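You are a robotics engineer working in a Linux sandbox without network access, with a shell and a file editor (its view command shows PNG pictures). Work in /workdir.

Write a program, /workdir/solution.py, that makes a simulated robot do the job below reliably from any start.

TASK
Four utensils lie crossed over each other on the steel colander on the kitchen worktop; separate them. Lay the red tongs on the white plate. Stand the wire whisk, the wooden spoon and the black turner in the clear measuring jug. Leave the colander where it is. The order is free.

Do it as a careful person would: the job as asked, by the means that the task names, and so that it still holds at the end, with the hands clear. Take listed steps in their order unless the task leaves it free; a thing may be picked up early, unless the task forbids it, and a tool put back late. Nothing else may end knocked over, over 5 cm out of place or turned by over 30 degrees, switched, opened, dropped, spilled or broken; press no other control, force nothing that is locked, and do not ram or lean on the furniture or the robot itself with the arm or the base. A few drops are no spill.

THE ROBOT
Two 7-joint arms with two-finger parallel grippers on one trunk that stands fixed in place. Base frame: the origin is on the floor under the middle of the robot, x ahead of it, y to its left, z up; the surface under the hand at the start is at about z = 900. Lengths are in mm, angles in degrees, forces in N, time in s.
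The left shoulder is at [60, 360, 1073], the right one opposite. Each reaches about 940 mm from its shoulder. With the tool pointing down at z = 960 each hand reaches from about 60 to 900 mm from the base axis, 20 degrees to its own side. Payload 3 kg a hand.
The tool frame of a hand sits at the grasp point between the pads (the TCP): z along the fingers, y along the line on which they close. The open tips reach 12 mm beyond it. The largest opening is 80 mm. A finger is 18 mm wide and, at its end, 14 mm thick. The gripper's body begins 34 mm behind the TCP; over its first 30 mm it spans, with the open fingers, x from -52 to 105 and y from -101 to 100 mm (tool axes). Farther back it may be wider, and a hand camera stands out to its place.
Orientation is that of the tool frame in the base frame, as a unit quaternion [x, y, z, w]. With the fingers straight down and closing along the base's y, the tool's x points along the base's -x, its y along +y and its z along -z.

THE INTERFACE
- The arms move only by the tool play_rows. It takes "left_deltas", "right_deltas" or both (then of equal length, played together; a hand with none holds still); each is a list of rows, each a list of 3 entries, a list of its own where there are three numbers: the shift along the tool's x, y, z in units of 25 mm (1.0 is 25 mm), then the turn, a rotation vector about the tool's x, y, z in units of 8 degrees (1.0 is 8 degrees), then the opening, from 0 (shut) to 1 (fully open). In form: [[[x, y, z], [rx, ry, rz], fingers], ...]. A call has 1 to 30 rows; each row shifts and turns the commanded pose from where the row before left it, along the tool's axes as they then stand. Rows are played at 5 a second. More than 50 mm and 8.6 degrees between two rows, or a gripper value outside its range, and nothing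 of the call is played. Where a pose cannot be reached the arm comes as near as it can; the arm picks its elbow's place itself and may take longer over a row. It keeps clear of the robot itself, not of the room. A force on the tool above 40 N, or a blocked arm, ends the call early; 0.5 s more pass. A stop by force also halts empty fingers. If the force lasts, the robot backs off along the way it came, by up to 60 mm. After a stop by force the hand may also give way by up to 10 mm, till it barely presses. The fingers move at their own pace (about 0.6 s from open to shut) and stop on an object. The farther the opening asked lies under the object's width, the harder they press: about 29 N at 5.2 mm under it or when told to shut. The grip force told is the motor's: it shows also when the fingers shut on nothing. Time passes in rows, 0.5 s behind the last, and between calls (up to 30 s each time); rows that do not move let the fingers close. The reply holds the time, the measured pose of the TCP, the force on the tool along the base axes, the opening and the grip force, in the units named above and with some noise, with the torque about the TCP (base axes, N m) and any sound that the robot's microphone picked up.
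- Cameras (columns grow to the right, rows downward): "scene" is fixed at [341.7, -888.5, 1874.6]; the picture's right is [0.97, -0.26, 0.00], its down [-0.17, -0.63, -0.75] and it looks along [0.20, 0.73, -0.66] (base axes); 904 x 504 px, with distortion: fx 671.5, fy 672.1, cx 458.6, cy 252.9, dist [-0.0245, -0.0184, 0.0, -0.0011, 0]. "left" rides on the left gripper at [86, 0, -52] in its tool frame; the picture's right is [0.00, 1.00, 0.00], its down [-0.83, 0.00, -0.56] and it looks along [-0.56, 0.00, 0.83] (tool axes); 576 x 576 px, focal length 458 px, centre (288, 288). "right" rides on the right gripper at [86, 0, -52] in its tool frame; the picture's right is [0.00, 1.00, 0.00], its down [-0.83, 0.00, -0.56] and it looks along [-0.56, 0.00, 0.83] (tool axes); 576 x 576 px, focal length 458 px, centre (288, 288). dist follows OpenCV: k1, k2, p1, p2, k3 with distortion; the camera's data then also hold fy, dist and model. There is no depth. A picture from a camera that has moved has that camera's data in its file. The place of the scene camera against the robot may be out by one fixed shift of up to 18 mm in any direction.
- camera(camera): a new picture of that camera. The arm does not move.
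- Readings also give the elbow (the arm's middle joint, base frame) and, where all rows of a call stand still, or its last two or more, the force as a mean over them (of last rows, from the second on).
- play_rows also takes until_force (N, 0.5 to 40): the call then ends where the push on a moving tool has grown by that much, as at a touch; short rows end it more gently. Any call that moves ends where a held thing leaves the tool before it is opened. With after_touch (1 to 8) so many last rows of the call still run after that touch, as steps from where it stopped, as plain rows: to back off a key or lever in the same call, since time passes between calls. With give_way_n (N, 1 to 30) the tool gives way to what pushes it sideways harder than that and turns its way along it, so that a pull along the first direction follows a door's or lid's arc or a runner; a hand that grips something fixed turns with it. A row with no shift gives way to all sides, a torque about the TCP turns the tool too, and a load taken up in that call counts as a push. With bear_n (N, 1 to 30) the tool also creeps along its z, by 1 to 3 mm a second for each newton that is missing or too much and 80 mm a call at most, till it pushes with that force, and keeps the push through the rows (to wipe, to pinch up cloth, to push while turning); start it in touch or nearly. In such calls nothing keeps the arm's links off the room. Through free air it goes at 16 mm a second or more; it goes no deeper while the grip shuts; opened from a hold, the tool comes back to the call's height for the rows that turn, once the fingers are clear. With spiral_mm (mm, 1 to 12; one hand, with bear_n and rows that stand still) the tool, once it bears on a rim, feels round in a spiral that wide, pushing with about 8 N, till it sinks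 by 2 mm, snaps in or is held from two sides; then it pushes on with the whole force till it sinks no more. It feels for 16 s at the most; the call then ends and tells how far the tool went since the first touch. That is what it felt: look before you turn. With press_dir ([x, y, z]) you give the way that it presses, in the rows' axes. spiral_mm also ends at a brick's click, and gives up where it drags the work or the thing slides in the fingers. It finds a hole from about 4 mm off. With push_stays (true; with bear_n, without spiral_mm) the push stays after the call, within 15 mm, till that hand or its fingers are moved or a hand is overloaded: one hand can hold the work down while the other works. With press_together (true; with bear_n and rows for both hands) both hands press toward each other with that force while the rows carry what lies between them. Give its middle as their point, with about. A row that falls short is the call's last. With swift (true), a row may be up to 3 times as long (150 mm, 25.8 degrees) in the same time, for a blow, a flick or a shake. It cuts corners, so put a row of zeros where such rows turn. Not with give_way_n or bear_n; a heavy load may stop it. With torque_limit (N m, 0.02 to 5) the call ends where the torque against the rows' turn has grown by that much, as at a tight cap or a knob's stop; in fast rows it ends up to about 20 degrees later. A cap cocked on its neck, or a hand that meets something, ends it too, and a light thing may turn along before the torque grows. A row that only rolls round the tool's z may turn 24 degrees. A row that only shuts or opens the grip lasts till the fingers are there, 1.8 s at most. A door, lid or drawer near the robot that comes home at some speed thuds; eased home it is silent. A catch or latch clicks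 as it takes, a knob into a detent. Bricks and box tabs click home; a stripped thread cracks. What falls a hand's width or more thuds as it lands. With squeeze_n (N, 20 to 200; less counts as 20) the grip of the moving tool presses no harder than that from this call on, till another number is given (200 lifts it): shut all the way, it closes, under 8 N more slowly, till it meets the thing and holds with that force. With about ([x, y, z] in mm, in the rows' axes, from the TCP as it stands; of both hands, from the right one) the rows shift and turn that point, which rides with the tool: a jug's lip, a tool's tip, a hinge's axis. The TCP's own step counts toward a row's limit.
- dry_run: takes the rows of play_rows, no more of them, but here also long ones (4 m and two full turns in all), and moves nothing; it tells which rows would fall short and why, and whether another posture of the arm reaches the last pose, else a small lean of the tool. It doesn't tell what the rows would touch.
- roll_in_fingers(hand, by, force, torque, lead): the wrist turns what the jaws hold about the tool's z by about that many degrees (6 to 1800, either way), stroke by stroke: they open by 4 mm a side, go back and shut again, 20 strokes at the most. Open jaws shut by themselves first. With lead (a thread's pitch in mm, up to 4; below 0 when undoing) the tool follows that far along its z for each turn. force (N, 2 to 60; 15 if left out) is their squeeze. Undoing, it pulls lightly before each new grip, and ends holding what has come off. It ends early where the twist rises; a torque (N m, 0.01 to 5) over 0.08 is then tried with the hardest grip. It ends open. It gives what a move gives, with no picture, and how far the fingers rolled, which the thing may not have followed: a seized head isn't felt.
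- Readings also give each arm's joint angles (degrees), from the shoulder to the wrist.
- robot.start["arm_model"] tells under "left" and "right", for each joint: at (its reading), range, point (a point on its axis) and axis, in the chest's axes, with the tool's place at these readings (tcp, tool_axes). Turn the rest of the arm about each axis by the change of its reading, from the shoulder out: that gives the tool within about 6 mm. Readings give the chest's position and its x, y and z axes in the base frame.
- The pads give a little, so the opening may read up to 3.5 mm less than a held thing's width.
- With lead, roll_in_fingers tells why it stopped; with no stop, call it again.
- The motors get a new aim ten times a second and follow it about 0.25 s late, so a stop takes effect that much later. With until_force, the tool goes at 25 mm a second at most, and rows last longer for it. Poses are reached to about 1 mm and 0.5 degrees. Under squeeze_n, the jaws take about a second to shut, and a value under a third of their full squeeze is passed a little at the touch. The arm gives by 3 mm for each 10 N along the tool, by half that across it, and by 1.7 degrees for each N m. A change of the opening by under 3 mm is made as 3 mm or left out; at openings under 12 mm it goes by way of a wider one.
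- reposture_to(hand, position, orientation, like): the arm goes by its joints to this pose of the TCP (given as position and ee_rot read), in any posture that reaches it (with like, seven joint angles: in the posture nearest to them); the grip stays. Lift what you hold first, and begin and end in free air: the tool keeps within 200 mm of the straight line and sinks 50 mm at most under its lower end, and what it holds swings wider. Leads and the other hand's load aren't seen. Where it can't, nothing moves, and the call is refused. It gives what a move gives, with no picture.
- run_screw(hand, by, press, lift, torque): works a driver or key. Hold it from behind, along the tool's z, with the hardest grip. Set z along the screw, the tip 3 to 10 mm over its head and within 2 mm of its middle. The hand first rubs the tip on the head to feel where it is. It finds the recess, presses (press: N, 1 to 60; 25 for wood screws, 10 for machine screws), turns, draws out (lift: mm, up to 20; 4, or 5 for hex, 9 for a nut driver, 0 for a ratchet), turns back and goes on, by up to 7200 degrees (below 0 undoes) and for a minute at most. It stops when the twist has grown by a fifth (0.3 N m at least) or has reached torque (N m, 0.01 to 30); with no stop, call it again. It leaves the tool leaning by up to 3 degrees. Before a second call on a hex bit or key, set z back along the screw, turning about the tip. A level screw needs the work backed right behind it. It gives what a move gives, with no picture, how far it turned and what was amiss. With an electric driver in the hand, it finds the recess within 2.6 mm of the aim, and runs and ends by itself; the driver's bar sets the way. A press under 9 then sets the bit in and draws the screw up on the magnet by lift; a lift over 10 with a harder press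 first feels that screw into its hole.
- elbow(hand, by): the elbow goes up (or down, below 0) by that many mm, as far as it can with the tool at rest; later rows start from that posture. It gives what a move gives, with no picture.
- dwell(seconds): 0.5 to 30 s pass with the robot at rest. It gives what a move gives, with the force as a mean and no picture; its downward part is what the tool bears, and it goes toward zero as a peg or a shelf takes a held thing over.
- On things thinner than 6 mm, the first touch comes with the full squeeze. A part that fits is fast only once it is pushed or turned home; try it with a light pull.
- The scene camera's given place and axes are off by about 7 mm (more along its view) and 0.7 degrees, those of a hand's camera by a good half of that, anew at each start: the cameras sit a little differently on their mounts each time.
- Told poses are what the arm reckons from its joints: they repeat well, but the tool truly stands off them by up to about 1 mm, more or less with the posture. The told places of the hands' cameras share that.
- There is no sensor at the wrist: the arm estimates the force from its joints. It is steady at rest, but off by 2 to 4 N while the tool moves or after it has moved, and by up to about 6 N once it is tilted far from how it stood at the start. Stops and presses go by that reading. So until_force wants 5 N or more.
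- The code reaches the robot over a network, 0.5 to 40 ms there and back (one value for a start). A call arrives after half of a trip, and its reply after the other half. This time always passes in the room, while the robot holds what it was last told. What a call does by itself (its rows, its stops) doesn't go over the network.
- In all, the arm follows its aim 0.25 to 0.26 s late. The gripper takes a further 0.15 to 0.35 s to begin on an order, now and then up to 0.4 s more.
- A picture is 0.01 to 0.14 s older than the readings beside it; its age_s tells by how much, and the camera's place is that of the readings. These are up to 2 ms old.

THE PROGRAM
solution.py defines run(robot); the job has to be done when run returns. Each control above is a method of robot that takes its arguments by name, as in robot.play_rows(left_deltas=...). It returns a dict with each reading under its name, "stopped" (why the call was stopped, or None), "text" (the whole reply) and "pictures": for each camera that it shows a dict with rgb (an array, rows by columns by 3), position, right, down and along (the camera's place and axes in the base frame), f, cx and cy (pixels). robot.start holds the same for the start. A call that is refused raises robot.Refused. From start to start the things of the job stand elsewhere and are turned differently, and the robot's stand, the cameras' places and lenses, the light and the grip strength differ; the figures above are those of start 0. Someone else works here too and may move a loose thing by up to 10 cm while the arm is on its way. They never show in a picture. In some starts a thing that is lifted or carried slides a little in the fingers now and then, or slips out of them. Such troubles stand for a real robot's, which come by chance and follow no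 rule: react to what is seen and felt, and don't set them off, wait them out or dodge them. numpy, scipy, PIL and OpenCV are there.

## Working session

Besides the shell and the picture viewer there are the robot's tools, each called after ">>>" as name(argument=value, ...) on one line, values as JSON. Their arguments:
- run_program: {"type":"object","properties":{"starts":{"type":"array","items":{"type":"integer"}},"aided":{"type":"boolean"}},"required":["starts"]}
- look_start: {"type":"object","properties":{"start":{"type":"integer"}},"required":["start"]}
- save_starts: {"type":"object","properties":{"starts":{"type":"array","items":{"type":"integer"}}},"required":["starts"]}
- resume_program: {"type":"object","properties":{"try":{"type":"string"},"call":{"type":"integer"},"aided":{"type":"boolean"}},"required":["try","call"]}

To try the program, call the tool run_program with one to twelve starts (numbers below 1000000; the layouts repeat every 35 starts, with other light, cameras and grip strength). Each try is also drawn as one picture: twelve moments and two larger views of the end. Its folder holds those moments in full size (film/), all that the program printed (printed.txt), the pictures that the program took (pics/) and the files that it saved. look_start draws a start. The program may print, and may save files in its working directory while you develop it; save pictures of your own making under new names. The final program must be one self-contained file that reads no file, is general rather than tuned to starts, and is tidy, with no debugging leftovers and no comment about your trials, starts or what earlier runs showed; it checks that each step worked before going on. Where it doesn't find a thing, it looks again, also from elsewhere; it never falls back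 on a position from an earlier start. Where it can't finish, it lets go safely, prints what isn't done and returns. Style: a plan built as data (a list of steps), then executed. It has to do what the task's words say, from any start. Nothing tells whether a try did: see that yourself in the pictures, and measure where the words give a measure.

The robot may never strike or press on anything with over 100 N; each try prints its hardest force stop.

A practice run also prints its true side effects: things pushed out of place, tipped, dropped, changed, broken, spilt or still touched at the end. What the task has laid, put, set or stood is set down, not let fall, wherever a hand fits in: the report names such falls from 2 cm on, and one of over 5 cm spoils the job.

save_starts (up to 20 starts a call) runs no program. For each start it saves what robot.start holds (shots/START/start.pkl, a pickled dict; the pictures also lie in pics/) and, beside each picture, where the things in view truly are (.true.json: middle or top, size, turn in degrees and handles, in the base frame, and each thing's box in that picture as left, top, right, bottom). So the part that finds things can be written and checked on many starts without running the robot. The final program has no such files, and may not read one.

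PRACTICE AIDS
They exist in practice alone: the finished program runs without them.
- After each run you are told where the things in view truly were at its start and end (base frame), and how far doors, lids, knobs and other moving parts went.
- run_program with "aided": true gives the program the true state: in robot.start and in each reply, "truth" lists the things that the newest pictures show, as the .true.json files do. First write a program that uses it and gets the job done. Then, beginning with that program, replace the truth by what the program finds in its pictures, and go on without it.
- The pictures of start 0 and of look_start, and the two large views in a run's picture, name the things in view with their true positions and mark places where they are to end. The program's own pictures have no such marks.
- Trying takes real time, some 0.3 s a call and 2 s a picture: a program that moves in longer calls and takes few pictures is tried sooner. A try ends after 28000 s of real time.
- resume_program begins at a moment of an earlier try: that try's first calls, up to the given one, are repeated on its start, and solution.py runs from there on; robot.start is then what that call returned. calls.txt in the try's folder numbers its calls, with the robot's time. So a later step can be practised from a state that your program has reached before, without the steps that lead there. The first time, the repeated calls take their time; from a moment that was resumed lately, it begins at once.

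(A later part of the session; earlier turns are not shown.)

```bash
cd /workdir && cat src/p4_plan.py
```

```text
# ---------------------------------------------------------------------------------- choosing grasps and places

APPROACH = 50.0             # straight run of the hand along its fingers, to and from a utensil
FINGER_PLAY = 24.0          # how much wider than the utensil the fingers open
LINK_MARGIN = 4.0
STANDING_GRIP = 185.0       # held at least this far from its handle's end, a utensil reaches the jug's floor
REGRASP_COST = 5.0
DOWNWARD = np.diag([-1.0, 1.0, -1.0])


@dataclass
class Grasp:
    in_hand: np.ndarray     # the utensil's pose in the tool frame
    width: float
    cost: float = 0.0
    kind: tuple = ()        # grasps of one kind allow much the same places

    @property
    def opening(self):
        return min(4 * np.ceil((self.width + FINGER_PLAY) / 4), 80.0)

    @property
    def along(self):
        return inverse(self.in_hand)[0, 3]


@dataclass
class Visit:
    """A straight way in, a grasp or release at tool, and a straight way out."""
    hand: str
    grasp: Grasp
    at: np.ndarray          # the utensil's pose
    rise: np.ndarray        # the shift from there to where it is clear of things
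    entry: np.ndarray       # joints at which the way in begins
    tool: np.ndarray
    leave: np.ndarray       # tool pose at which the way out ends
    exit: np.ndarray        # joints there
    cost: float


@dataclass
class Places:
    """Poses at which a utensil may be let go, their costs, and the shifts from which it is lowered onto them."""
    where: str
    centre: np.ndarray      # where that vessel stood when they were chosen
    poses: np.ndarray
    cost: np.ndarray
    rises: np.ndarray


@dataclass
class Route:
    pick: Visit
    place: Visit
    places: Places
    cost: float


def held_balls(name, in_hand):
    return placed(tongs_balls(8) if name == "tongs" else UTENSILS[name].balls, in_hand)


def backed(tools, distance):
    return shifted(tools, -distance * tools[..., :3, 2])


def shortfall(gap, enough):
    """0 for a gap that is enough, rising to 1 for none."""
    return np.clip(1 - gap / enough, 0, None) ** 2


def cheapest(group, cost):
    """The index of the cheapest entry in each group."""
    order = np.lexsort((cost, group))
    return order[np.unique(group[order], return_index=True)[1]]


@cache
def grasps_of(name):
    """Every way to close the fingers across the utensil without the hand's body meeting it."""
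    utensil, found = UTENSILS[name], []
    for x, z, width in utensil.grips:
        flat = not utensil.is_round or (name == "spoon" and width > 20)
        rolls = np.arange(-50, 51, 10) if flat else np.arange(-80, 81, 10)
        face, pitch, roll, flip, shallow = grid(utensil.faces, np.arange(-60, 61, 10), rolls, (0, 180),
                                                (0, 3, 5, 6.5, 8) if width < 35 else (0, 2.5))
        rotation = turn("XY", face + roll, pitch) @ DOWNWARD @ turn("z", flip)
        in_hand = inverse(pose([x, 0, z] - shallow[:, None] * rotation[:, :, 2], rotation))
        body = (ball_gap(apply(in_hand, utensil.balls[:, :3]), HAND_BALLS) - utensil.balls[:, 3]).min(-1)
        cost = (((x - utensil.balance) / 90) ** 2 + (pitch / 65) ** 2 + (shallow / 5) ** 2 + (roll / (25 if flat else 60)) ** 2
                + shortfall(body, 10) + 2 * (flat and utensil.is_round))
        found += [Grasp(in_hand[i], width, cost[i], (x // 25, face[i], pitch[i], flip[i], roll[i] // 20 * flat))
                  for i in np.flatnonzero(body > 1)]
    return found


def work_postures(arm, tools, entries, leaves, obstacles, carried):
    """Postures in which the arm can run entry - tool - leave: (index, entry joints, exit joints, cost)."""
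    index, joints = arm.postures(tools, step=4.0, slack=6.0)
    gap = link_gap(arm, joints, obstacles, carried)
    slack, ends = arm.slack(joints), np.stack([joints, joints])
    for side, targets in enumerate((entries, leaves)):
        for share in (0.5, 1.0):
            good = gap > LINK_MARGIN
            index, joints, gap, slack, ends = index[good], joints[good], gap[good], slack[good], ends[:, good]
            target = shifted(tools[index], share * (targets[index, :3, 3] - tools[index, :3, 3]))
            q, there = arm.follow(ends[side], target)
            smooth = there & (np.abs(q - ends[side]).max(1) < 32) & (q[:, 3] > 32) & (arm.slack(q) > 4)
            gap = np.where(smooth, np.minimum(gap, link_gap(arm, q, obstacles, carried)), 0)
            slack, ends[side] = np.minimum(slack, arm.slack(q)), q
    cost = 2 * shortfall(gap, 36) + 1.5 * shortfall(slack, 30) + 1.5 * shortfall(joints[:, 3] - 27, 30)
    cost += 0.7 * shortfall(np.abs(joints[:, 5]), 20) + shortfall(100 - np.abs(joints[:, 0]), 40)
    good = gap > LINK_MARGIN
    return index[good], ends[0, good], ends[1, good], cost[good]


def grasping_gap(tools, grasps, squeezes, obstacles):
    """The hand's least gap as it comes in and shuts.  The fingertips may all but touch the worktop."""
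    obstacles = replace(obstacles, kitchen=shifted(obstacles.kitchen, -5 * UP))
    gap = np.where(apply(tools, finger_balls(40)[:, :3])[..., 2].min(1) < TOP + 2.5, 0.0, FAR)
    sizes = np.array([(grasp.opening, 10 if squeezes else grasp.width - 4) for grasp in grasps]).reshape(-1, 2)
    for opening, shut in np.unique(sizes, axis=0):
        fingers = np.concatenate([finger_balls(width) for width in np.arange(shut, opening, 16)])
        stages = [(hand_balls(opening), distance) for distance in (0, 12, 25, APPROACH)] + [(fingers, 0)]
        for balls, distance in stages:
            some = np.flatnonzero((sizes == (opening, shut)).all(1) & (gap > 0))
            gap[some] = np.minimum(gap[some], obstacles.gap_at(backed(tools[some], distance), balls) - distance / 10)
    return gap


def pick_options(arm, name, at, obstacles, enough=40, least=0.0, shunned=()):
    """Visits that take the utensil, at least so far from its end; the best of each kind, cheapest first.

    shunned: distances from its end at which a grasp has failed.
    """
    grasps = [g for g in grasps_of(name) if g.kind[0] * 25 + 25 > least and g.along >= least - 6]
    tools = at @ inverse(np.array([g.in_hand for g in grasps]))
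    wrist = backed(tools, TOOL_LENGTH)[:, :3, 3]
    chosen = np.flatnonzero((tools[:, 2, 2] < -0.1) & (np.linalg.norm(wrist - arm.shoulder, axis=1) < 810)
                            & (obstacles.gap(backed(tools, TOOL_LENGTH + 38)[:, None, :3, 3], 52) > LINK_MARGIN))
    gap = grasping_gap(tools[chosen], [grasps[i] for i in chosen], name == "tongs", obstacles)
    chosen, gap = chosen[gap > 2], gap[gap > 2]
    cost = np.array([grasps[i].cost + 2 * sum(abs(grasps[i].along - x) < 25 for x in shunned) for i in chosen])
    cost = cost + 5 * shortfall(gap, 10)
    inward = unit((arm.shoulder - at[:3, 3]) * [1, 1, 0])
    best, waiting = {}, list(np.argsort(cost))
    while waiting and len(best) < enough:
        batch, waiting = np.array(waiting[:120]), waiting[120:]
        some = tools[chosen[batch]]
        leaves = shifted(some, 42 * UP + 10 * inward)
        index, entry, out, strain = work_postures(arm, some, backed(some, APPROACH), leaves, obstacles, HAND_BALLS)
        for i in cheapest(index, strain):
            grasp, total = grasps[chosen[batch[index[i]]]], cost[batch[index[i]]] + strain[i]
            if grasp.kind not in best or total < best[grasp.kind].cost:
                best[grasp.kind] = Visit(arm.hand, grasp, at, 100 * UP, entry[i], some[index[i]], leaves[index[i]], out[i], total)
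        waiting = [i for i in waiting if grasps[chosen[i]].kind not in best or cost[i] + 0.3 < best[grasps[chosen[i]].kind].cost]
    return sorted(best.values(), key=lambda v: v.cost)


def headroom(arm, joints, obstacles, carried):
    """The tool pose to which the hand can rise in a straight line, drawing in toward the shoulder if it must."""
    tool = arm.tool(joints)
    inward = unit((arm.shoulder - tool[:3, 3]) * [1, 1, 0])
    ways, joints = UP + np.outer((0, 0.3, 0.6, 1.0), inward), np.tile(joints, (4, 1))
    going = np.ones(4, bool)
    least = min(full_gap(arm, joints[:1], obstacles, carried)[0] - 2, 12)
    best = tool
    for height in range(10, 81, 10):
        targets = shifted(np.tile(tool, (4, 1, 1)), height * ways)
        joints, there = arm.follow(joints, targets)
        going &= there & (joints[:, 3] > 32) & (arm.slack(joints) > 4) & (full_gap(arm, joints, obstacles, carried) > least)
        if going.any():
            best = targets[going.argmax()]
    return best


def resting(name, poses, height):
    """The poses, raised or lowered till the utensil's lowest point is at that height."""
    balls = UTENSILS[name].balls
    lowest = poses[..., 2, 3] + (poses[..., 2, :3] @ balls[:, :3].T - balls[:, 3]).min(-1)
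    return shifted(poses, (height - lowest)[..., None] * UP)


@cache
def leaning_poses(name):
    """Poses in a jug at the origin: the handle's end on the floor, the shaft just short of the rim."""
    balls = UTENSILS[name].balls
    spin, lane, lean, foot = grid(np.arange(0, 360, 30), np.arange(-33, 34, 11), np.arange(12, 37), np.arange(-42, 13, 2))
    keep = (np.hypot(foot + np.tan(np.radians(lean)) * (JUG_RIM - JUG_FLOOR), lane) - JUG_MOUTH + 18) ** 2 < 18 ** 2
    spin, lane, lean, foot = (a[keep & (np.hypot(foot, lane) < JUG_FOOT - 5)] for a in (spin, lane, lean, foot))
    poses = resting(name, pose(np.stack([foot, lane, 0 * foot], -1), turn("YX", lean - 90, spin)), JUG_FLOOR + 2)
    gaps = vessel_gap(apply(poses, balls[:, :3]), (0, 0), JUG_WALL[1:]) - balls[:, 3]
    good = np.flatnonzero(gaps.min(1) > 2.5)
    rim_gap = gaps[:, balls[:, 0] > 100].min(1)
    cost = ((35 - lean) / 14) ** 2 + (rim_gap / 12) ** 2 + 0.5 * shortfall(gaps.min(1), 7)
    best = good[cheapest((spin * 1000 + lane * 10 + (foot > -15))[good], cost[good])]
    return poses[best], cost[best]


def settled(name, jug, ways):
    """How a utensil comes to rest in the jug when it leans these ways."""
    return resting(name, pose(jug[:3, 3] - 40 * heading(ways), turn("ZY", ways, 34 - 90)), JUG_FLOOR)


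def lean_way(jug, poses):
    """The bearing at which leaning utensils cross the jug's rim."""
    at_rim = poses[..., :3, 3] + poses[..., :3, 0] * ((JUG_RIM - poses[..., 2, 3]) / poses[..., 2, 0])[..., None]
    return np.degrees(np.arctan2(at_rim[..., 1] - jug[1, 3], at_rim[..., 0] - jug[0, 3]))


def clear_places(where, name, poses, ways, layout, room):
    """Keep the places onto which the utensil can be lowered without meeting other things, by the best of the ways.

    ways: for each way down, its rises and its costs.
    """
    obstacles, costs = surroundings(layout, (name, where)), []
    for rises, cost in ways:
        gap = np.full(len(poses), FAR)
        for share in np.linspace(0, 1, 9):
            some = gap > room / 16
            gap[some] = np.minimum(gap[some], obstacles.gap_at(shifted(poses, share * rises)[some], UTENSILS[name].balls))
        costs.append(np.where(gap > room / 16, cost + 3 * shortfall(gap, room), np.inf))
    cost, rises = np.min(costs, 0), np.choose(np.argmin(costs, 0)[:, None], [rises for rises, _ in ways])
    good = np.isfinite(cost)
    return Places(where, layout.things[where][:3, 3], poses[good], cost[good], rises[good])


def jug_places(name, layout, hindrance):
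    """hindrance(ways): what leaning those ways costs the work still to come."""
    jug, (poses, cost) = layout.things["jug"], leaning_poses(name)
    bearings = pose(jug[:3, 3], turn("z", np.arange(0, 360, 15)))
    poses, cost = (bearings[:, None] @ poses).reshape(-1, 4, 4), np.tile(cost, len(bearings))
    cost = cost + hindrance(lean_way(jug, poses))
    foot, lean = (poses[:, :3, 3] - jug[:3, 3]) * [1, 1, 0], unit(poses[:, :3, 0] * [1, 1, 0])
    inward = np.maximum(-dot(foot, lean), 0)[:, None] * lean        # brings the foot through the mouth well clear of the rim
    ways = [((JUG_RIM - JUG_FLOOR + 20) * UP + share * inward,
             cost + 2 * shortfall(JUG_MOUTH - 10 - np.linalg.norm(foot + 0.85 * share * inward, axis=1), 30))
            for share in (0.25, 0.75)]
    return clear_places("jug", name, poses, ways, layout, 14)


def plate_places(layout):
    """The tongs lying across the plate, their middle over its middle."""
    way, along, across, roll = grid(np.arange(0, 360, 10), (-18, 0, 18), (-18, 0, 18), (-30, -15, 0, 15, 30))
    poses = (pose(layout.things["plate"][:3, 3] + (PLATE_RIM + 16) * UP, turn("z", way))
             @ pose(np.stack([along - UTENSILS["tongs"].length / 2, across, 0 * way], -1), turn("x", roll)))
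    cost = (along ** 2 + across ** 2) / 600 + (roll / 20) ** 2
    return clear_places("plate", "tongs", poses, [(70 * UP, cost)], layout, 20)


def spare_places(name, layout, arms):
    """Free spots to lay a utensil down for a new grasp, best with its head toward a shoulder at a handy distance."""
    utensil = UTENSILS[name]
    spins = np.arange(-90, 91, 30) if name == "whisk" else np.arange(-40, 41, 20)
    x, y, way, face, spin, drop = grid(np.arange(-500, -99, 50), np.arange(-1000, -99, 50), np.arange(0, 360, 20),
                                       utensil.faces, spins, (4, 11))
    local = pose(np.stack([x, y, 0 * x], -1), turn("ZYX", way, -utensil.slope, face + spin)) @ pose((-utensil.length / 2, 0, 0))
    ends = apply(local, np.array([(0, 0, 0), (utensil.length, 0, 0)]))
    on_hob = (ends[..., 1] < WORKTOP[1] - 30).all(1) & (ends[..., 1] > -1070).all(1)
    good = (ends[..., 0] > WORKTOP[0] + 50).all(1) & (on_hob | (ends[..., 1] > WORKTOP[1] + 30).all(1))
    poses = resting(name, layout.kitchen @ local[good], TOP + drop[good])
    neck = apply(poses, np.array([(200.0, 0, 0)]))[:, 0]
    reach = [(neck - arm.shoulder) * [1, 1, 0] for arm in arms]
    cost = np.min([((np.linalg.norm(r, axis=1) - 620) / 130) ** 2 + (angle_between(-r, poses[:, :3, 0]) / 50) ** 2
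                   for r in reach], 0) + (0.5 * on_hob + (spin / 35) ** 2 * (name != "whisk") + drop / 20)[good]
    obstacles = surroundings(layout, (name,))
    for height in (110, 240):       # room for the hand and the wrist that will take it again
        cost += 6 * shortfall(obstacles.gap((neck + height * (UP + poses[:, :3, 0] / 2))[:, None], 45), 60)
    poses, cost = poses[cost < 8], cost[cost < 8]
    over_plate = np.array([(*layout.things["plate"][:2, 3], TOP + 55, PLATE_RADIUS - 10)])
    good = surroundings(layout, (name,), [over_plate]).gap_at(shifted(poses, 45 * UP), utensil.balls) > 30
    return Places("spare spot", None, poses[good], cost[good], np.tile(70 * UP, (good.sum(), 1)))


def place_options(arm, name, grasp, places, obstacles, start, most=40):
    """Visits that set the held utensil down, cheapest first, counting the way from the joints start."""
    tools = places.poses @ inverse(grasp.in_hand)
    outward = unit((tools[:, :3, 3] - arm.shoulder) * [1, 1, 0])
    wrist = backed(tools, TOOL_LENGTH)[:, :3, 3]
    swing = np.arccos(np.clip(((arm.tool(start)[:3, :3] * tools[:, :3, :3]).sum((1, 2)) - 1) / 2, -1, 1))
    chosen = np.flatnonzero((tools[:, 2, 2] < 0.2) & (dot(tools[:, :3, 2], outward) > -0.6)
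                            & (np.linalg.norm(wrist - arm.shoulder, axis=1) < 810))
    chosen = chosen[obstacles.gap(wrist[chosen, None], 55) > LINK_MARGIN]
    chosen = chosen[np.argsort((places.cost + 0.4 * swing)[chosen])[:900]]
    balls, gap = hand_balls(grasp.opening), np.full(len(chosen), FAR)
    spare = 0 if places.where == "spare spot" else 3
    for back, up in ((0, 0), (0.5, 0), (1, 0), (0, 0.2), (0, 0.4), (0, 0.7), (0, 1)):
        moved = shifted(backed(tools[chosen], back * APPROACH), up * places.rises[chosen])
        gap = np.minimum(gap, obstacles.gap_at(moved, balls) - 4 * (back + up > 0))
        chosen, gap = chosen[gap > spare], gap[gap > spare]
    cost = places.cost[chosen] + (2.5 * shortfall(gap, 22) if spare else shortfall(gap, 6))
    order = np.argsort(cost + 0.4 * swing[chosen])
    load, visits = np.concatenate([HAND_BALLS, held_balls(name, grasp.in_hand)]), []
    for first in range(0, len(order), most):
        batch = order[first:first + most]
        if visits and cost[batch].min() + 1.5 > min(v.cost for v in visits):
            break
        some, poses, rises = (each[chosen[batch]] for each in (tools, places.poses, places.rises))
        leaves = backed(some, APPROACH)
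        index, entry, out, strain = work_postures(arm, some, shifted(some, rises), leaves, obstacles, load)
        total = cost[batch][index] + strain + joint_distance(entry, start) / 80
        visits += [Visit(arm.hand, grasp, poses[k], rises[k], entry[i], some[k], leaves[k], out[i], total[i])
                   for i in cheapest(index, total) for k in [index[i]]]
    return sorted(visits, key=lambda v: v.cost)


def hindrance_for(name, layout, arms, later):
    """The cost of standing this utensil a given way, for taking the later ones afterwards."""
    ways = np.arange(0, 360, 15.0)
    standing = apply(settled(name, layout.things["jug"], ways), UTENSILS[name].balls[:, :3])
    radii = UTENSILS[name].balls[:, 3]
    cost = np.zeros(len(ways))
    for other in later:
        obstacles, options = surroundings(layout, (name, other)), []
        for arm in arms.values():
            for least, extra in ((STANDING_GRIP, 0), (0, REGRASP_COST / 2)):
                for visit in pick_options(arm, other, layout.things[other], obstacles, 15, least):
                    links, tools = arm.balls(np.array([visit.entry, visit.exit]))
                    body = [np.column_stack([part, LINK_RADII + LINK_SPARE]) for part in links]
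                    body += [placed(hand_balls(50), tool) for tool in (*tools, visit.tool)]
                    gap = (ball_gap(standing, np.concatenate(body)) - radii).min(1)
                    options.append(visit.cost + extra + 8 * shortfall(np.maximum(gap, -10), 45))
        if options:
            best = np.min(options, 0)
            cost += best - best.min()
    outward = layout.things["jug"][:3, 3] * [1, 1, 0] - (arms["left"].shoulder + arms["right"].shoulder) * [0.5, 0.5, 0]
    toward_robot = np.maximum(angle_between(heading(ways), outward) - 60, 0)
    cost += any(other != "tongs" for other in later) * (toward_robot / 60) ** 2
    return lambda way: np.interp(way, ways, cost, period=360)


def pairings(arms, name, picks, places, obstacles, budget=14):
    """Routes from the most promising picks to the places, cheapest first."""
    found = []
    for count, pick in enumerate(sorted(picks, key=lambda v: v.cost)):
        if count >= (budget if found else 4 * budget) or (found and pick.cost + 1 > min(r.cost for r in found)):
            break
        found += [Route(pick, place, places, pick.cost + place.cost)
                  for place in place_options(arms[pick.hand], name, pick.grasp, places, obstacles, pick.exit)[:2]]
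    return sorted(found, key=lambda route: route.cost)


def goal_places(name, layout, arms, later):
    if name == "tongs":
        return plate_places(layout)
    return jug_places(name, layout, hindrance_for(name, layout, arms, later))


def transfers(arms, name, layout, goal, may_regrasp, shunned):
    """Routes that take the utensil to its goal, or else to a spare spot, cheapest first."""
    obstacles, at = surroundings(layout, (name,)), layout.things[name]
    least = STANDING_GRIP if goal.where == "jug" else 0.0
    picks = [v for arm in arms.values() for v in pick_options(arm, name, at, obstacles, 40, least, shunned)]
    found = pairings(arms, name, picks, goal, obstacles)
    if not found or (may_regrasp and found[0].cost > goal.cost.min() + REGRASP_COST + 2):
        spots = spare_places(name, layout, arms.values())
        picks = [v for arm in arms.values() for v in pick_options(arm, name, at, obstacles, 15, 0, shunned)]
        found += [replace(route, cost=route.cost + REGRASP_COST + goal.cost.min(initial=0))
                  for route in pairings(arms, name, picks, spots, obstacles, 6)]
    return sorted(found, key=lambda route: route.cost)


# ---------------------------------------------------------------------------------- choosing where to look from

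def hidden(eyes, points, balls, kitchen):
    """Which points (n, 3) the balls and the furniture hide from each eye (m, 3): (m, n)."""
    sight = points - eyes[:, None]
    to_ball = balls[:, :3] - eyes[:, None]
    length = np.linalg.norm(sight, axis=-1)[..., None]
    along = sight @ np.swapaxes(to_ball, 1, 2) / length
    behind = (dot(to_ball, to_ball)[:, None] - along ** 2 < balls[:, 3] ** 2) & (along > 0) & (along < length - 8)
    return behind.any(-1) | (free_sight(kitchen, eyes[:, None], sight) < 1)


def look_postures(arm, mount, points, blockers, liking, obstacles, start):
    """Postures in which the hand's camera shows the points, best first.  liking(sights) is the cost of a direction."""
    middle = (points.min(0) + points.max(0)) / 2
    way, height, distance = grid(np.arange(0, 360, 15), np.arange(20, 81, 12), np.arange(280, 701, 60))
    facing = turn("ZY", way, 90 + height)
    eyes = middle - distance[:, None] * facing[:, :, 2]
    unseen = in_batches(lambda some: hidden(some, points, blockers, obstacles.kitchen), eyes, 100)
    cost = distance / 130 + liking(facing[:, :, 2]) + 10 * unseen.mean(1)
    near = (np.linalg.norm(eyes - arm.shoulder, axis=1) < 850) & (obstacles.gap(eyes[:, None], 25) > 40)
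    index, roll = grid(np.flatnonzero(near), np.arange(0, 360, 20))
    cameras = pose(eyes[index], facing[index] @ turn("z", roll) @ turn("x", -4))
    seen = apply(inverse(cameras), points)
    right, down = np.abs(seen[..., 0] / seen[..., 2]), seen[..., 1] / seen[..., 2]
    cut_off = (np.maximum(right, np.abs(down)) > 0.58) | ((right > 0.35) & (down > 0.27))      # or behind a finger
    cost, tools = cost[index] + 14 * cut_off.mean(1), cameras @ inverse(mount)
    order, found = np.argsort(cost), []
    for first in range(0, len(order), 300):
        batch = order[first:first + 300]
        if found and cost[batch[0]] + 0.6 > min(found)[0]:
            break
        batch = batch[obstacles.gap_at(tools[batch], HAND_BALLS) > 35]
        index, joints = arm.postures(tools[batch], step=15.0, slack=10.0)
        gap = full_gap(arm, joints, obstacles, hand_balls(80))
        total = cost[batch][index] + joint_distance(joints, start) / 90 + 4 * shortfall(gap, FAR) + 99 * (gap < 25)
        found += [(total[i], tuple(joints[i])) for i in cheapest(index, total) if gap[i] >= 25]
    return [np.array(joints) for _, joints in sorted(found)]
```

```bash
cd /workdir && cat src/p5_rig.py; sed -n 1,250p src/p8_job.py
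```

```text
# ---------------------------------------------------------------------------------- driving the robot

class Rig:
    """The robot: its latest readings, and moves that report what went wrong."""

    def __init__(self, robot):
        self.robot, self.now = robot, robot.start
        self.arms = {hand: Arm(hand, robot.start) for hand in HANDS}
        self.asked = {hand: 80.0 for hand in HANDS}         # the opening that each hand is told to keep
        self.mounts = {}                                    # the pose of each camera on what carries it
        for name in CAMERAS:
            picture = robot.start["pictures"][name]
            axes = np.column_stack([picture["right"], picture["down"], picture["along"]])
            self.mounts[name] = inverse(self.carrier(name)) @ pose(picture["position"], axes)

    def joints(self, hand):
        return np.array(self.now[hand + "_joint angles"], float)

    def tool(self, hand):
        return pose(self.now[hand + "_position"], Rotation.from_quat(self.now[hand + "_ee_rot"]).as_matrix())

    def carrier(self, camera):
        return self.tool(camera) if camera in HANDS else pose()

    def camera(self, name):
        return self.carrier(name) @ self.mounts[name]

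    def width(self, hand):
        return self.now[hand + "_grip_width"]

    def body(self, hand, joints=None, opening=80.0, spare=25.0):
        """Balls round a whole arm, with some room to spare."""
        links, tool = self.arms[hand].balls(self.joints(hand) if joints is None else joints)
        return np.concatenate([np.column_stack([links, LINK_RADII]), placed(hand_balls(opening), tool)]) + [0, 0, 0, spare]

    def play(self, hand, rows, **options):
        for first in range(0, len(rows), 30):
            self.now = self.robot.play_rows(**{hand + "_deltas": rows[first:first + 30]}, **options)
            if self.now["stopped"]:
                break
        return self.now["stopped"]

    def glide(self, hand, target, speed=70.0, **options):
        """Move the tool in a straight line; gives the reason if it was stopped on the way."""
        start = self.tool(hand)
        shift = target[:3, 3] - start[:3, 3]
        twist = Rotation.from_matrix(start[:3, :3].T @ target[:3, :3]).as_rotvec()
        count = int(max(np.linalg.norm(shift) * 5 / speed, np.degrees(np.linalg.norm(twist)) / 5)) + 1
        rows = [[(Rotation.from_rotvec(-twist * i / count).apply(shift @ start[:3, :3]) / count / 25).tolist(),
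                 (np.degrees(twist) / count / 8).tolist(), self.asked[hand] / 80] for i in range(count)]
        return self.play(hand, rows, **options)

    def fingers(self, hand, *openings):
        self.asked[hand] = openings[-1]
        self.play(hand, [[[0, 0, 0], [0, 0, 0], w / 80] for w in (*openings, openings[-1])])

    def swing(self, hand, corners, stride):
        """Follow a joint path; gives the reason if it was stopped on the way."""
        for a, b in zip(corners, corners[1:]):
            for joints in np.linspace(a, b, int(joint_distance(a, b) / stride) + 2)[1:]:
                tool = self.arms[hand].tool(joints)
                self.now = self.robot.reposture_to(
                    hand=hand, position=tool[:3, 3].tolist(), like=joints.tolist(),
                    orientation=Rotation.from_matrix(tool[:3, :3]).as_quat().tolist())
                if self.now["stopped"]:
                    return self.now["stopped"]
        return None


# ---------------------------------------------------------------------------------- the job

GOALS = {"tongs": "plate", "whisk": "jug", "spoon": "jug", "turner": "jug"}
TOUCH = 10.0                # force at which a move near things is given up
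SLIGHT = 14.0               # a change that moves the hand up to this far is made up for without planning anew
RINGS = {"colander": [(165, 1035)], "plate": [(145, 925)], "jug": [(55, 900), (95, 1045), (120, 1150)]}
SEARCH_SPOTS = [(-440, -450), (-440, -150), (-150, -150), (-150, -450), (-420, -800), (-170, -800)]     # kitchen frame


def slope_liking(best):
    """The cost of looking down at another slope than the best."""
    return lambda sights: ((np.degrees(np.arcsin(-sights[:, 2])) - best) / 25) ** 2


def rings(centre, sizes):
    """Points on level circles (radius, height) round a centre."""
    return centre + np.concatenate([radius * heading(np.arange(0, 360, 45.0)) + height * UP for radius, height in sizes])


def stray(tool, planned):
    """The farthest that any part of the hand stands from where it was to be."""
    balls = hand_balls(40)[:, :3]
    return np.linalg.norm(apply(tool, balls) - apply(planned, balls), axis=1).max()


class Job:
    """The actions that a plan is made of.  Each raises Trouble if it did not work."""

    def __init__(self, robot):
        self.rig = Rig(robot)
        self.layout = Layout()
        self.eyes = Eyes(self.rig, self.layout)
        self.rng = np.random.default_rng(0)
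        self.route = None           # how the present utensil is to be moved
        self.visit = None           # the part of that route which is under way
        self.held = None            # the utensil's name, while it is in a hand
        self.in_hand = None         # its pose in the tool frame, as last seen
        self.way_back = None        # a hand that is in among the things, and the pose to which it can draw back
        self.in_doubt = True        # whether everything has to be looked at before work goes on
        self.failures = Counter()
        self.detours = Counter()    # how often each utensil was laid down for a new grasp
        self.bad_grasps = defaultdict(list)         # where along each utensil a grasp has failed

    # ------------------------------------------------------------------ moving

    def holds(self, hand):
        return self.held is not None and hand == self.route.pick.hand

    def load(self, hand):
        """Balls round the hand and what it holds, in the tool frame."""
        if self.holds(hand):
            return np.concatenate([hand_balls(self.route.pick.grasp.width), held_balls(self.held, self.in_hand)])
        return hand_balls(self.rig.asked[hand])

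    def body(self, hand):
        return np.concatenate([self.rig.body(hand), placed(self.load(hand), self.rig.tool(hand)) + [0, 0, 0, 10]])

    def path(self, hand, goal, others=()):
        obstacles = surroundings(self.layout, extra=others)
        held = (self.held, self.in_hand) if self.holds(hand) else None
        return safe_path(self.rig.arms[hand], self.rig.joints(hand), goal, obstacles, self.load(hand), self.rng, held)

    def travel(self, hand, goals):
        """Go to the first of these postures to which there is a way; gives whether there was one."""
        for berth in (0, 30, 60):
            others = [self.body(OTHER[hand]) + [0, 0, 0, berth]]
            path = next(filter(None, (self.path(hand, goal, others) for goal in goals[:4])), None)
            if path is None:
                break
            try:
                self.check_move(hand, self.rig.swing(hand, path, 35 - berth / 3))
                return True
            except self.rig.robot.Refused:
                continue
        return False

    def enter(self, name, visit):
        """Post the idle hand and go to where the visit begins.  If that hand bars the way, it stands aside meanwhile."""
        hand, self.visit = visit.hand, visit
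        self.post_observer(name)
        if not self.travel(hand, [visit.entry]):
            path = self.path(hand, visit.entry)
            if path is None:
                raise Trouble(f"no way for the {hand} arm")
            self.post_observer(name, np.concatenate([joint_line(a, b)[::15] for a, b in zip(path, path[1:])]))
            self.check_move(hand, self.rig.swing(hand, path, 25))
            self.post_observer(name)
        self.way_back = hand, self.rig.tool(hand)

    def glide(self, hand, target, **options):
        self.check_move(hand, self.rig.glide(hand, target, **options))

    def check_move(self, hand, stopped):
        if self.holds(hand) and self.rig.width(hand) < 3:
            name, self.held = self.held, None
            self.way_back = self.way_back and (hand, backed(self.rig.tool(hand), APPROACH))
            raise Trouble(f"the {name} slipped out of the fingers")
        if stopped:
            raise Trouble(f"the {hand} arm was stopped: {stopped}")

    def release(self, at):
        """Open as wide as there is room for and draw back, leaving the utensil to come to rest at this pose."""
        hand, opening = self.route.pick.hand, self.route.pick.grasp.opening
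        way_out, obstacles = backed(self.rig.tool(hand), np.linspace([0], [APPROACH], 4)), surroundings(self.layout)
        while opening < 80 and obstacles.gap_at(way_out, finger_balls(opening + 4)).min() > 5:
            opening += 4
        self.layout.things[self.held], self.held, self.way_back = at, None, None
        self.rig.fingers(hand, opening)
        self.glide(hand, way_out[-1], speed=40)

    # ------------------------------------------------------------------ looking

    def place_of(self, name):
        if name not in self.layout.things:
            raise Trouble(f"the {name} is not in sight")
        return self.layout.things[name]

    def look(self, *needed):
        """Follow all things in new pictures.  Those needed must not have gone from where they were."""
        self.eyes.renew_views()
        if self.held:
            self.see_in_hand()
        self.eyes.follow_all()
        for name in self.eyes.missed.intersection(needed):
            raise Trouble(f"the {name} is no longer where it was")

    def see_in_hand(self):
        """Find how the held utensil lies in the fingers, from two sides if one leaves a doubt."""
        hand, old = self.route.pick.hand, self.in_hand
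        self.in_hand, sure = self.eyes.find_in_hand(hand, self.held, old)
        if not sure:
            self.post_observer(self.held, [self.rig.joints(hand)], elsewhere=True)
            self.eyes.add_views([OTHER[hand]])
            self.in_hand, _ = self.eyes.find_in_hand(hand, self.held, old)

    def outline(self, vessel):
        """Points that span a vessel and what lies on it or stands in it."""
        return rings(self.place_of(vessel)[:3, 3], RINGS[vessel])

    def nearer_hand(self, points):
        return min(HANDS, key=lambda hand: np.linalg.norm(self.rig.arms[hand].shoulder - points.mean(0)))

    def watch(self, hand, points, liking, keep_out=()):
        """Bring the hand's camera to where it shows the points, clear of the balls keep_out; gives whether it got there."""
        if self.rig.asked[hand] < 80 and surroundings(self.layout).gap_at(self.rig.tool(hand), finger_balls(80)) > 8:
            self.rig.fingers(hand, 80)
        others = [self.body(OTHER[hand]), *keep_out]
        blockers = np.concatenate(keep_out or others) - [0, 0, 0, 25]
        if "colander" in self.layout.things:
            blockers = np.concatenate([blockers, placed(COLANDER_BULK, self.layout.things["colander"])])
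        obstacles = surroundings(self.layout, extra=[balls + [0, 0, 0, 25] for balls in others])
        return self.travel(hand, look_postures(self.rig.arms[hand], self.rig.mounts[hand], points, blockers, liking,
                                               obstacles, self.rig.joints(hand)))

    def second_opinion(self, hand, points):
        """Look at the points from another side than the other hand does."""
        other = unit(points.mean(0) - self.rig.camera(OTHER[hand])[:3, 3])
        self.watch(hand, points, lambda sights: slope_liking(55)(sights) + 4 * shortfall(angle_between(sights, other), 70))

    def post_observer(self, name, way=(), elsewhere=False):
        """Let the idle hand watch the present visit from the side, clear of it and of the other arm's postures way."""
        visit, idle, length = self.visit, OTHER[self.visit.hand], UTENSILS[name].length
        raised = self.rig.tool(visit.hand) @ self.in_hand if elsewhere else shifted(visit.at, visit.rise)
        points = np.concatenate([on_axis(visit.at, 0, 70, 140), on_axis(raised, 0, 40, 80, 140, length)])
        keep_out = [self.rig.body(visit.hand, joints) for joints in (visit.entry, visit.exit, *way)]
        keep_out.append(placed(UTENSILS[name].balls, raised) * [1, 1, 1, 0] + [0, 0, 0, 25])
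        present = unit(points.mean(0) - self.rig.camera(idle)[:3, 3])

        def liking(sights):
            return (slope_liking(48)(sights) + 3 * shortfall(np.abs(sights @ visit.tool[:3, 1]), 0.7)
                    + 12 * elsewhere * shortfall(angle_between(sights, present), 55))

        self.watch(idle, points, liking, keep_out)
        body = self.rig.body(idle, spare=0)
        if (ball_gap(body[:, :3], np.concatenate(keep_out)) < body[:, 3]).any():
            raise Trouble(f"the {idle} arm cannot make way")

    def look_around(self, names):
        """Look from elsewhere for as long as any of these things is missing."""
        for spot in apply(self.layout.kitchen, np.column_stack([SEARCH_SPOTS, np.zeros(len(SEARCH_SPOTS))])):
            missing = [name for name in names if name not in self.layout.things]
            if not missing:
                return
            points = rings(spot, [(170, TOP)])
            hand = self.nearer_hand(points)
            self.watch(hand, points, slope_liking(65))
            self.eyes.add_views([hand, "scene"])
            self.eyes.update(missing)

    def find_kitchen(self):
        """Find the worktop; if need be, the hands turn where they are to show more."""
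        starts = {hand: self.rig.tool(hand) for hand in HANDS}
        for twist in (0, 30, -30):
            if twist:
                for hand in HANDS:
                    self.glide(hand, starts[hand] @ pose(rotation=turn("z", twist)), until_force=TOUCH)
                self.eyes.add_views()
            if self.eyes.find_kitchen():
                return
        raise Trouble("the worktop is not in sight")

    # ------------------------------------------------------------------ actions

    def back_off(self):
        """Draw a hand that is in among the things back the way it came."""
        if self.way_back:
            (hand, tool), self.way_back = self.way_back, None
            if not self.held:
                self.rig.fingers(hand, self.route.pick.grasp.opening)
            self.glide(hand, tool, until_force=2 * TOUCH)

    def survey(self):
        """Find everything: the vessels from afar, then the utensils from close by."""
        self.eyes.renew_views()
        if self.layout.kitchen is None:
            self.find_kitchen()
        self.eyes.update(VESSELS)
        self.look_around(VESSELS)
        jug, colander = self.outline("jug"), self.outline("colander")
        hand = self.nearer_hand(jug)
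        if any(goal == "jug" and self.is_done(name) for name, goal in GOALS.items()):
            self.watch(hand, jug, slope_liking(55))
            self.second_opinion(OTHER[hand], jug)
            self.eyes.add_views([OTHER[hand]])
        else:
            self.watch(hand, jug[:16], slope_liking(70))
        self.watch(OTHER[hand], colander, slope_liking(55))
        self.eyes.add_views(HANDS)
        self.second_opinion(hand, colander)
        self.eyes.add_views([hand])
        self.eyes.update()
        self.eyes.adjust()
        self.look_around([name for name in LOOKING_ORDER if not self.failures[name] > 2])
        self.in_doubt = False

    def goal_places(self, name):
        for vessel in VESSELS:
            self.place_of(vessel)
        later = [other for other in self.left_to_do() if other != name and other in self.layout.things]
        return goal_places(name, self.layout, self.rig.arms, later)

    def choose_route(self, name):
        """Choose a grasp and a place: at the goal if a grasp serves for that, else on a spare spot."""
        self.place_of(name)
        routes = transfers(self.rig.arms, name, self.layout, self.goal_places(name), not self.detours[name],
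                           self.bad_grasps[name])
        if not routes:
            self.failures[name] += 1
```

```bash
cd /workdir && sed -n 250,470p src/p8_job.py
```

```text
            self.failures[name] += 1
            raise Change(f"no hand can take the {name} now")
        self.route = routes[0]

    def grasp_for(self, places):
        """The grasp to reckon with.  A utensil that hangs down in the fingers swings back as it is laid flat."""
        grasp, along = self.route.pick.grasp, inverse(self.in_hand)[0, 3]
        slide = on_axis(self.in_hand, along)[0] - on_axis(grasp.in_hand, along)[0]
        return replace(grasp, in_hand=self.in_hand if places.where == "jug" else shifted(grasp.in_hand, slide))

    def choose_place(self, name):
        """Choose anew where to set the held utensil down: at its goal if the grasp allows, else on a spare spot."""
        hand = self.route.pick.hand
        choices = [self.goal_places(name), spare_places(name, self.layout, self.rig.arms.values())]
        for places in choices[::-1] if self.failures[name] > 1 + 2 * self.detours[name] else choices:
            grasp = self.grasp_for(places)
            places.rises += apart(name, grasp.in_hand, self.in_hand) * UP
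            visits = place_options(self.rig.arms[hand], name, grasp, places, surroundings(self.layout), self.rig.joints(hand))
            if visits:
                self.route = replace(self.route, place=visits[0], places=places)
                return
        raise Trouble(f"no place for the {name} as it is held")

    def approach(self, name):
        """Bring the open hand before the utensil, and correct the grasp by what is seen from there."""
        pick = self.route.pick
        self.rig.fingers(pick.hand, pick.grasp.opening)
        self.enter(name, pick)
        self.look(name)
        at = realigned(pick.at, self.place_of(name))
        tool = at @ inverse(pick.grasp.in_hand)
        room = grasping_gap(tool[None], [pick.grasp], name == "tongs", surroundings(self.layout, (name,)))[0]
        if stray(tool, pick.tool) > SLIGHT or room < -1:
            self.way_back = None
            raise Change(f"the {name} does not lie as it seemed to")
        self.route.pick = replace(pick, at=at, tool=tool, leave=shifted(tool, (pick.leave - pick.tool)[:3, 3]))

    def take(self, name):
        """Grasp the utensil and lift it, the higher for as long as it sinks in the fingers."""
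        pick, hand = self.route.pick, self.route.pick.hand
        self.bad_grasps[name].append(pick.grasp.along)
        self.glide(hand, backed(pick.tool, APPROACH - 12))
        self.glide(hand, pick.tool, until_force=TOUCH)
        self.rig.fingers(hand, 0)
        if self.rig.width(hand) < 3:
            raise Trouble(f"the fingers shut on nothing at the {name}")
        self.held, self.in_hand = name, pick.grasp.in_hand
        del self.layout.things[name]
        self.glide(hand, pick.leave, speed=40)
        self.way_back = None
        for _ in range(3):
            obstacles, before = surroundings(self.layout, extra=[self.body(OTHER[hand])]), self.in_hand
            self.glide(hand, headroom(self.rig.arms[hand], self.rig.joints(hand), obstacles, self.load(hand)))
            self.look()
            if angle_between(self.in_hand[:3, 0], before[:3, 0]) < 6:
                break
        self.bad_grasps[name].pop()

    def drift(self):
        """How far the vessel for which the route is bound has moved since the route was chosen."""
        places = self.route.places
        return self.place_of(places.where)[:3, 3] - places.centre if places.where in VESSELS else np.zeros(3)

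    def aim(self, name):
        """The tool pose at which to let go, or None if the utensil or its goal is too far from what was planned."""
        place, places = self.route.place, self.route.places
        at, in_hand = shifted(place.at, self.drift()), self.grasp_for(places).in_hand
        way_down = shifted(at, np.outer(np.linspace(0.2, 1, 5), place.rise))
        room = surroundings(self.layout, (places.where,)).gap_at(way_down, UTENSILS[name].balls).min()
        tool, sag = at @ inverse(in_hand), apart(name, in_hand, self.in_hand)
        return tool if stray(tool, place.tool) <= SLIGHT and room > -3 and sag < place.rise[2] - 45 else None

    def line_up(self, name):
        """Bring the held utensil part of the way down onto its place; gives the tool pose at which to let go."""
        hand = self.route.pick.hand
        for _ in range(6):
            if self.aim(name) is None:
                self.back_off()
                self.choose_place(name)
            self.enter(name, self.route.place)
            where, rise = self.route.places.where, self.route.place.rise
            self.look(where)
            if (tool := self.aim(name)) is None:
                continue
            self.way_back = hand, shifted(tool, rise)
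            self.glide(hand, shifted(tool, rise))
            self.glide(hand, shifted(tool, 0.6 * rise), until_force=TOUCH)
            self.look(where)
            if (tool := self.aim(name)) is not None:
                return tool
        raise Trouble(f"the {name} could not be lined up")

    def put(self, name):
        """Set the held utensil down; in the jug it is let go only once it is seen to reach down into it."""
        tool = self.line_up(name)
        hand, places = self.route.pick.hand, self.route.places
        self.glide(hand, shifted(tool, 0.5 * self.route.place.rise), until_force=TOUCH)
        stopped = self.rig.glide(hand, tool, until_force=TOUCH)
        self.check_move(hand, stopped if stray(self.rig.tool(hand), tool) > SLIGHT else None)
        at = shifted(self.route.place.at, self.drift())
        if places.where == "jug":
            self.look()
            at = self.rig.tool(hand) @ self.in_hand
            if not self.is_at_goal(name, at):
                raise Trouble(f"the {name} did not go down into the jug")
            at = settled(name, self.place_of("jug"), lean_way(self.place_of("jug"), at))
        self.release(at)
        self.detours[name] += places.where not in VESSELS
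        self.look()

    def inspect(self, name):
        """Look from close by at the utensil that was set down, and see whether it is at its goal."""
        place, where = self.route.place, self.route.places.where
        points = self.outline(where) if where in VESSELS else on_axis(place.at, -40, UTENSILS[name].length + 40)
        self.second_opinion(place.hand, points)
        self.look(*GOALS)
        if name not in self.eyes.seen or (where in VESSELS and not self.is_done(name)):
            raise Trouble(f"the {name} is not seen at the {where}")
        if where not in VESSELS:
            raise Change(f"the {name} was laid down for a new grasp")

    def let_go(self):
        """If nothing better can be done with a held utensil: lower it till it touches something, and open."""
        if self.held:
            hand = self.route.pick.hand
            self.rig.glide(hand, shifted(self.rig.tool(hand), (TOP - self.rig.tool(hand)[2, 3]) * UP), until_force=TOUCH)
            self.release(self.rig.tool(hand) @ self.in_hand)

    def withdraw(self):
        """Take any hand that is still close to something away from it."""
        for hand in HANDS if "colander" in self.layout.things else ():
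            if full_gap(self.rig.arms[hand], self.rig.joints(hand), surroundings(self.layout), self.load(hand)) < 20:
                self.watch(hand, self.outline("colander"), slope_liking(60))

    # ------------------------------------------------------------------ the state of the job

    def is_at_goal(self, name, at):
        end, middle = on_axis(at, 0, UTENSILS[name].length / 2) - self.place_of(GOALS[name])[:3, 3]
        if GOALS[name] == "plate":
            return np.hypot(*middle[:2]) < 0.55 * PLATE_RADIUS and middle[2] < PLATE_RIM + 35
        return np.hypot(*end[:2]) < JUG_MOUTH and end[2] < JUG_FLOOR + 45 and angle_between(at[:3, 0], UP) < 45

    def is_done(self, name):
        things = self.layout.things
        return name in things and GOALS[name] in things and self.is_at_goal(name, things[name])

    def left_to_do(self):
        return [name for name in GOALS if not self.is_done(name)]

    def lies_under(self, name, other):
        """Whether lifting the one utensil would lift the other."""
        things = self.layout.things
        if name == other or name not in things or other not in things:
            return False
        own, others = (placed(UTENSILS[n].balls, things[n]) for n in (name, other))
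        above, below = ((ball_gap(own[:, :3] + height * UP, others) - own[:, 3]).min() for height in (18, -18))
        return above < min(0, below)


# ---------------------------------------------------------------------------------- the plan

ROUNDS = 30                 # how often a plan may be made
PATIENCE = 5                # how often one utensil, or the survey, may fail


@dataclass
class Step:
    action: str             # a method of Job
    name: str = None        # the utensil that it deals with


ENDING = [Step("back_off"), Step("let_go"), Step("withdraw")]


def build_plan(job):
    """The steps still to do.  Utensils that lie on top come first; those that gave trouble wait."""
    if job.held:
        steps = [Step("back_off")] + [Step(action, job.held) for action in ("choose_place", "put", "inspect")]
        return steps if job.failures[job.held] <= PATIENCE else ENDING
    if job.in_doubt:
        return [Step("back_off"), Step("survey")] if job.failures[None] < PATIENCE else []
    given_up = [name for name in job.left_to_do() if job.failures[name] >= PATIENCE]
    waiting = [name for name in job.left_to_do() if not any(name == other or job.lies_under(name, other) for other in given_up)]
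    plan = []
    while waiting:
        name = min(waiting, key=lambda n: (any(job.lies_under(n, other) for other in waiting), job.failures[n]))
        waiting.remove(name)
        plan += [Step(action, name) for action in ("choose_route", "approach", "take", "put", "inspect")]
    return plan


def execute(job, plan):
    """Do the steps in order, till one does not work."""
    for step in plan:
        try:
            getattr(job, step.action)(*filter(None, [step.name]))
        except Change as change:
            print(f"Planning anew: {change}.")
            return
        except (Trouble, job.rig.robot.Refused) as trouble:
            print(f"Trouble in {step.action}: {trouble}.")
            job.failures[step.name] += 1
            job.in_doubt = True
            return


def run(robot):
    job = Job(robot)
    for _ in range(ROUNDS):
        plan = build_plan(job)
        if not plan:
            break
        execute(job, plan)
    for step in ENDING:
        execute(job, [step])
    left = job.left_to_do()
    print("Not done: " + ", ".join(f"{name} to the {GOALS[name]}" for name in left) if left else "All four utensils are in place.")
```

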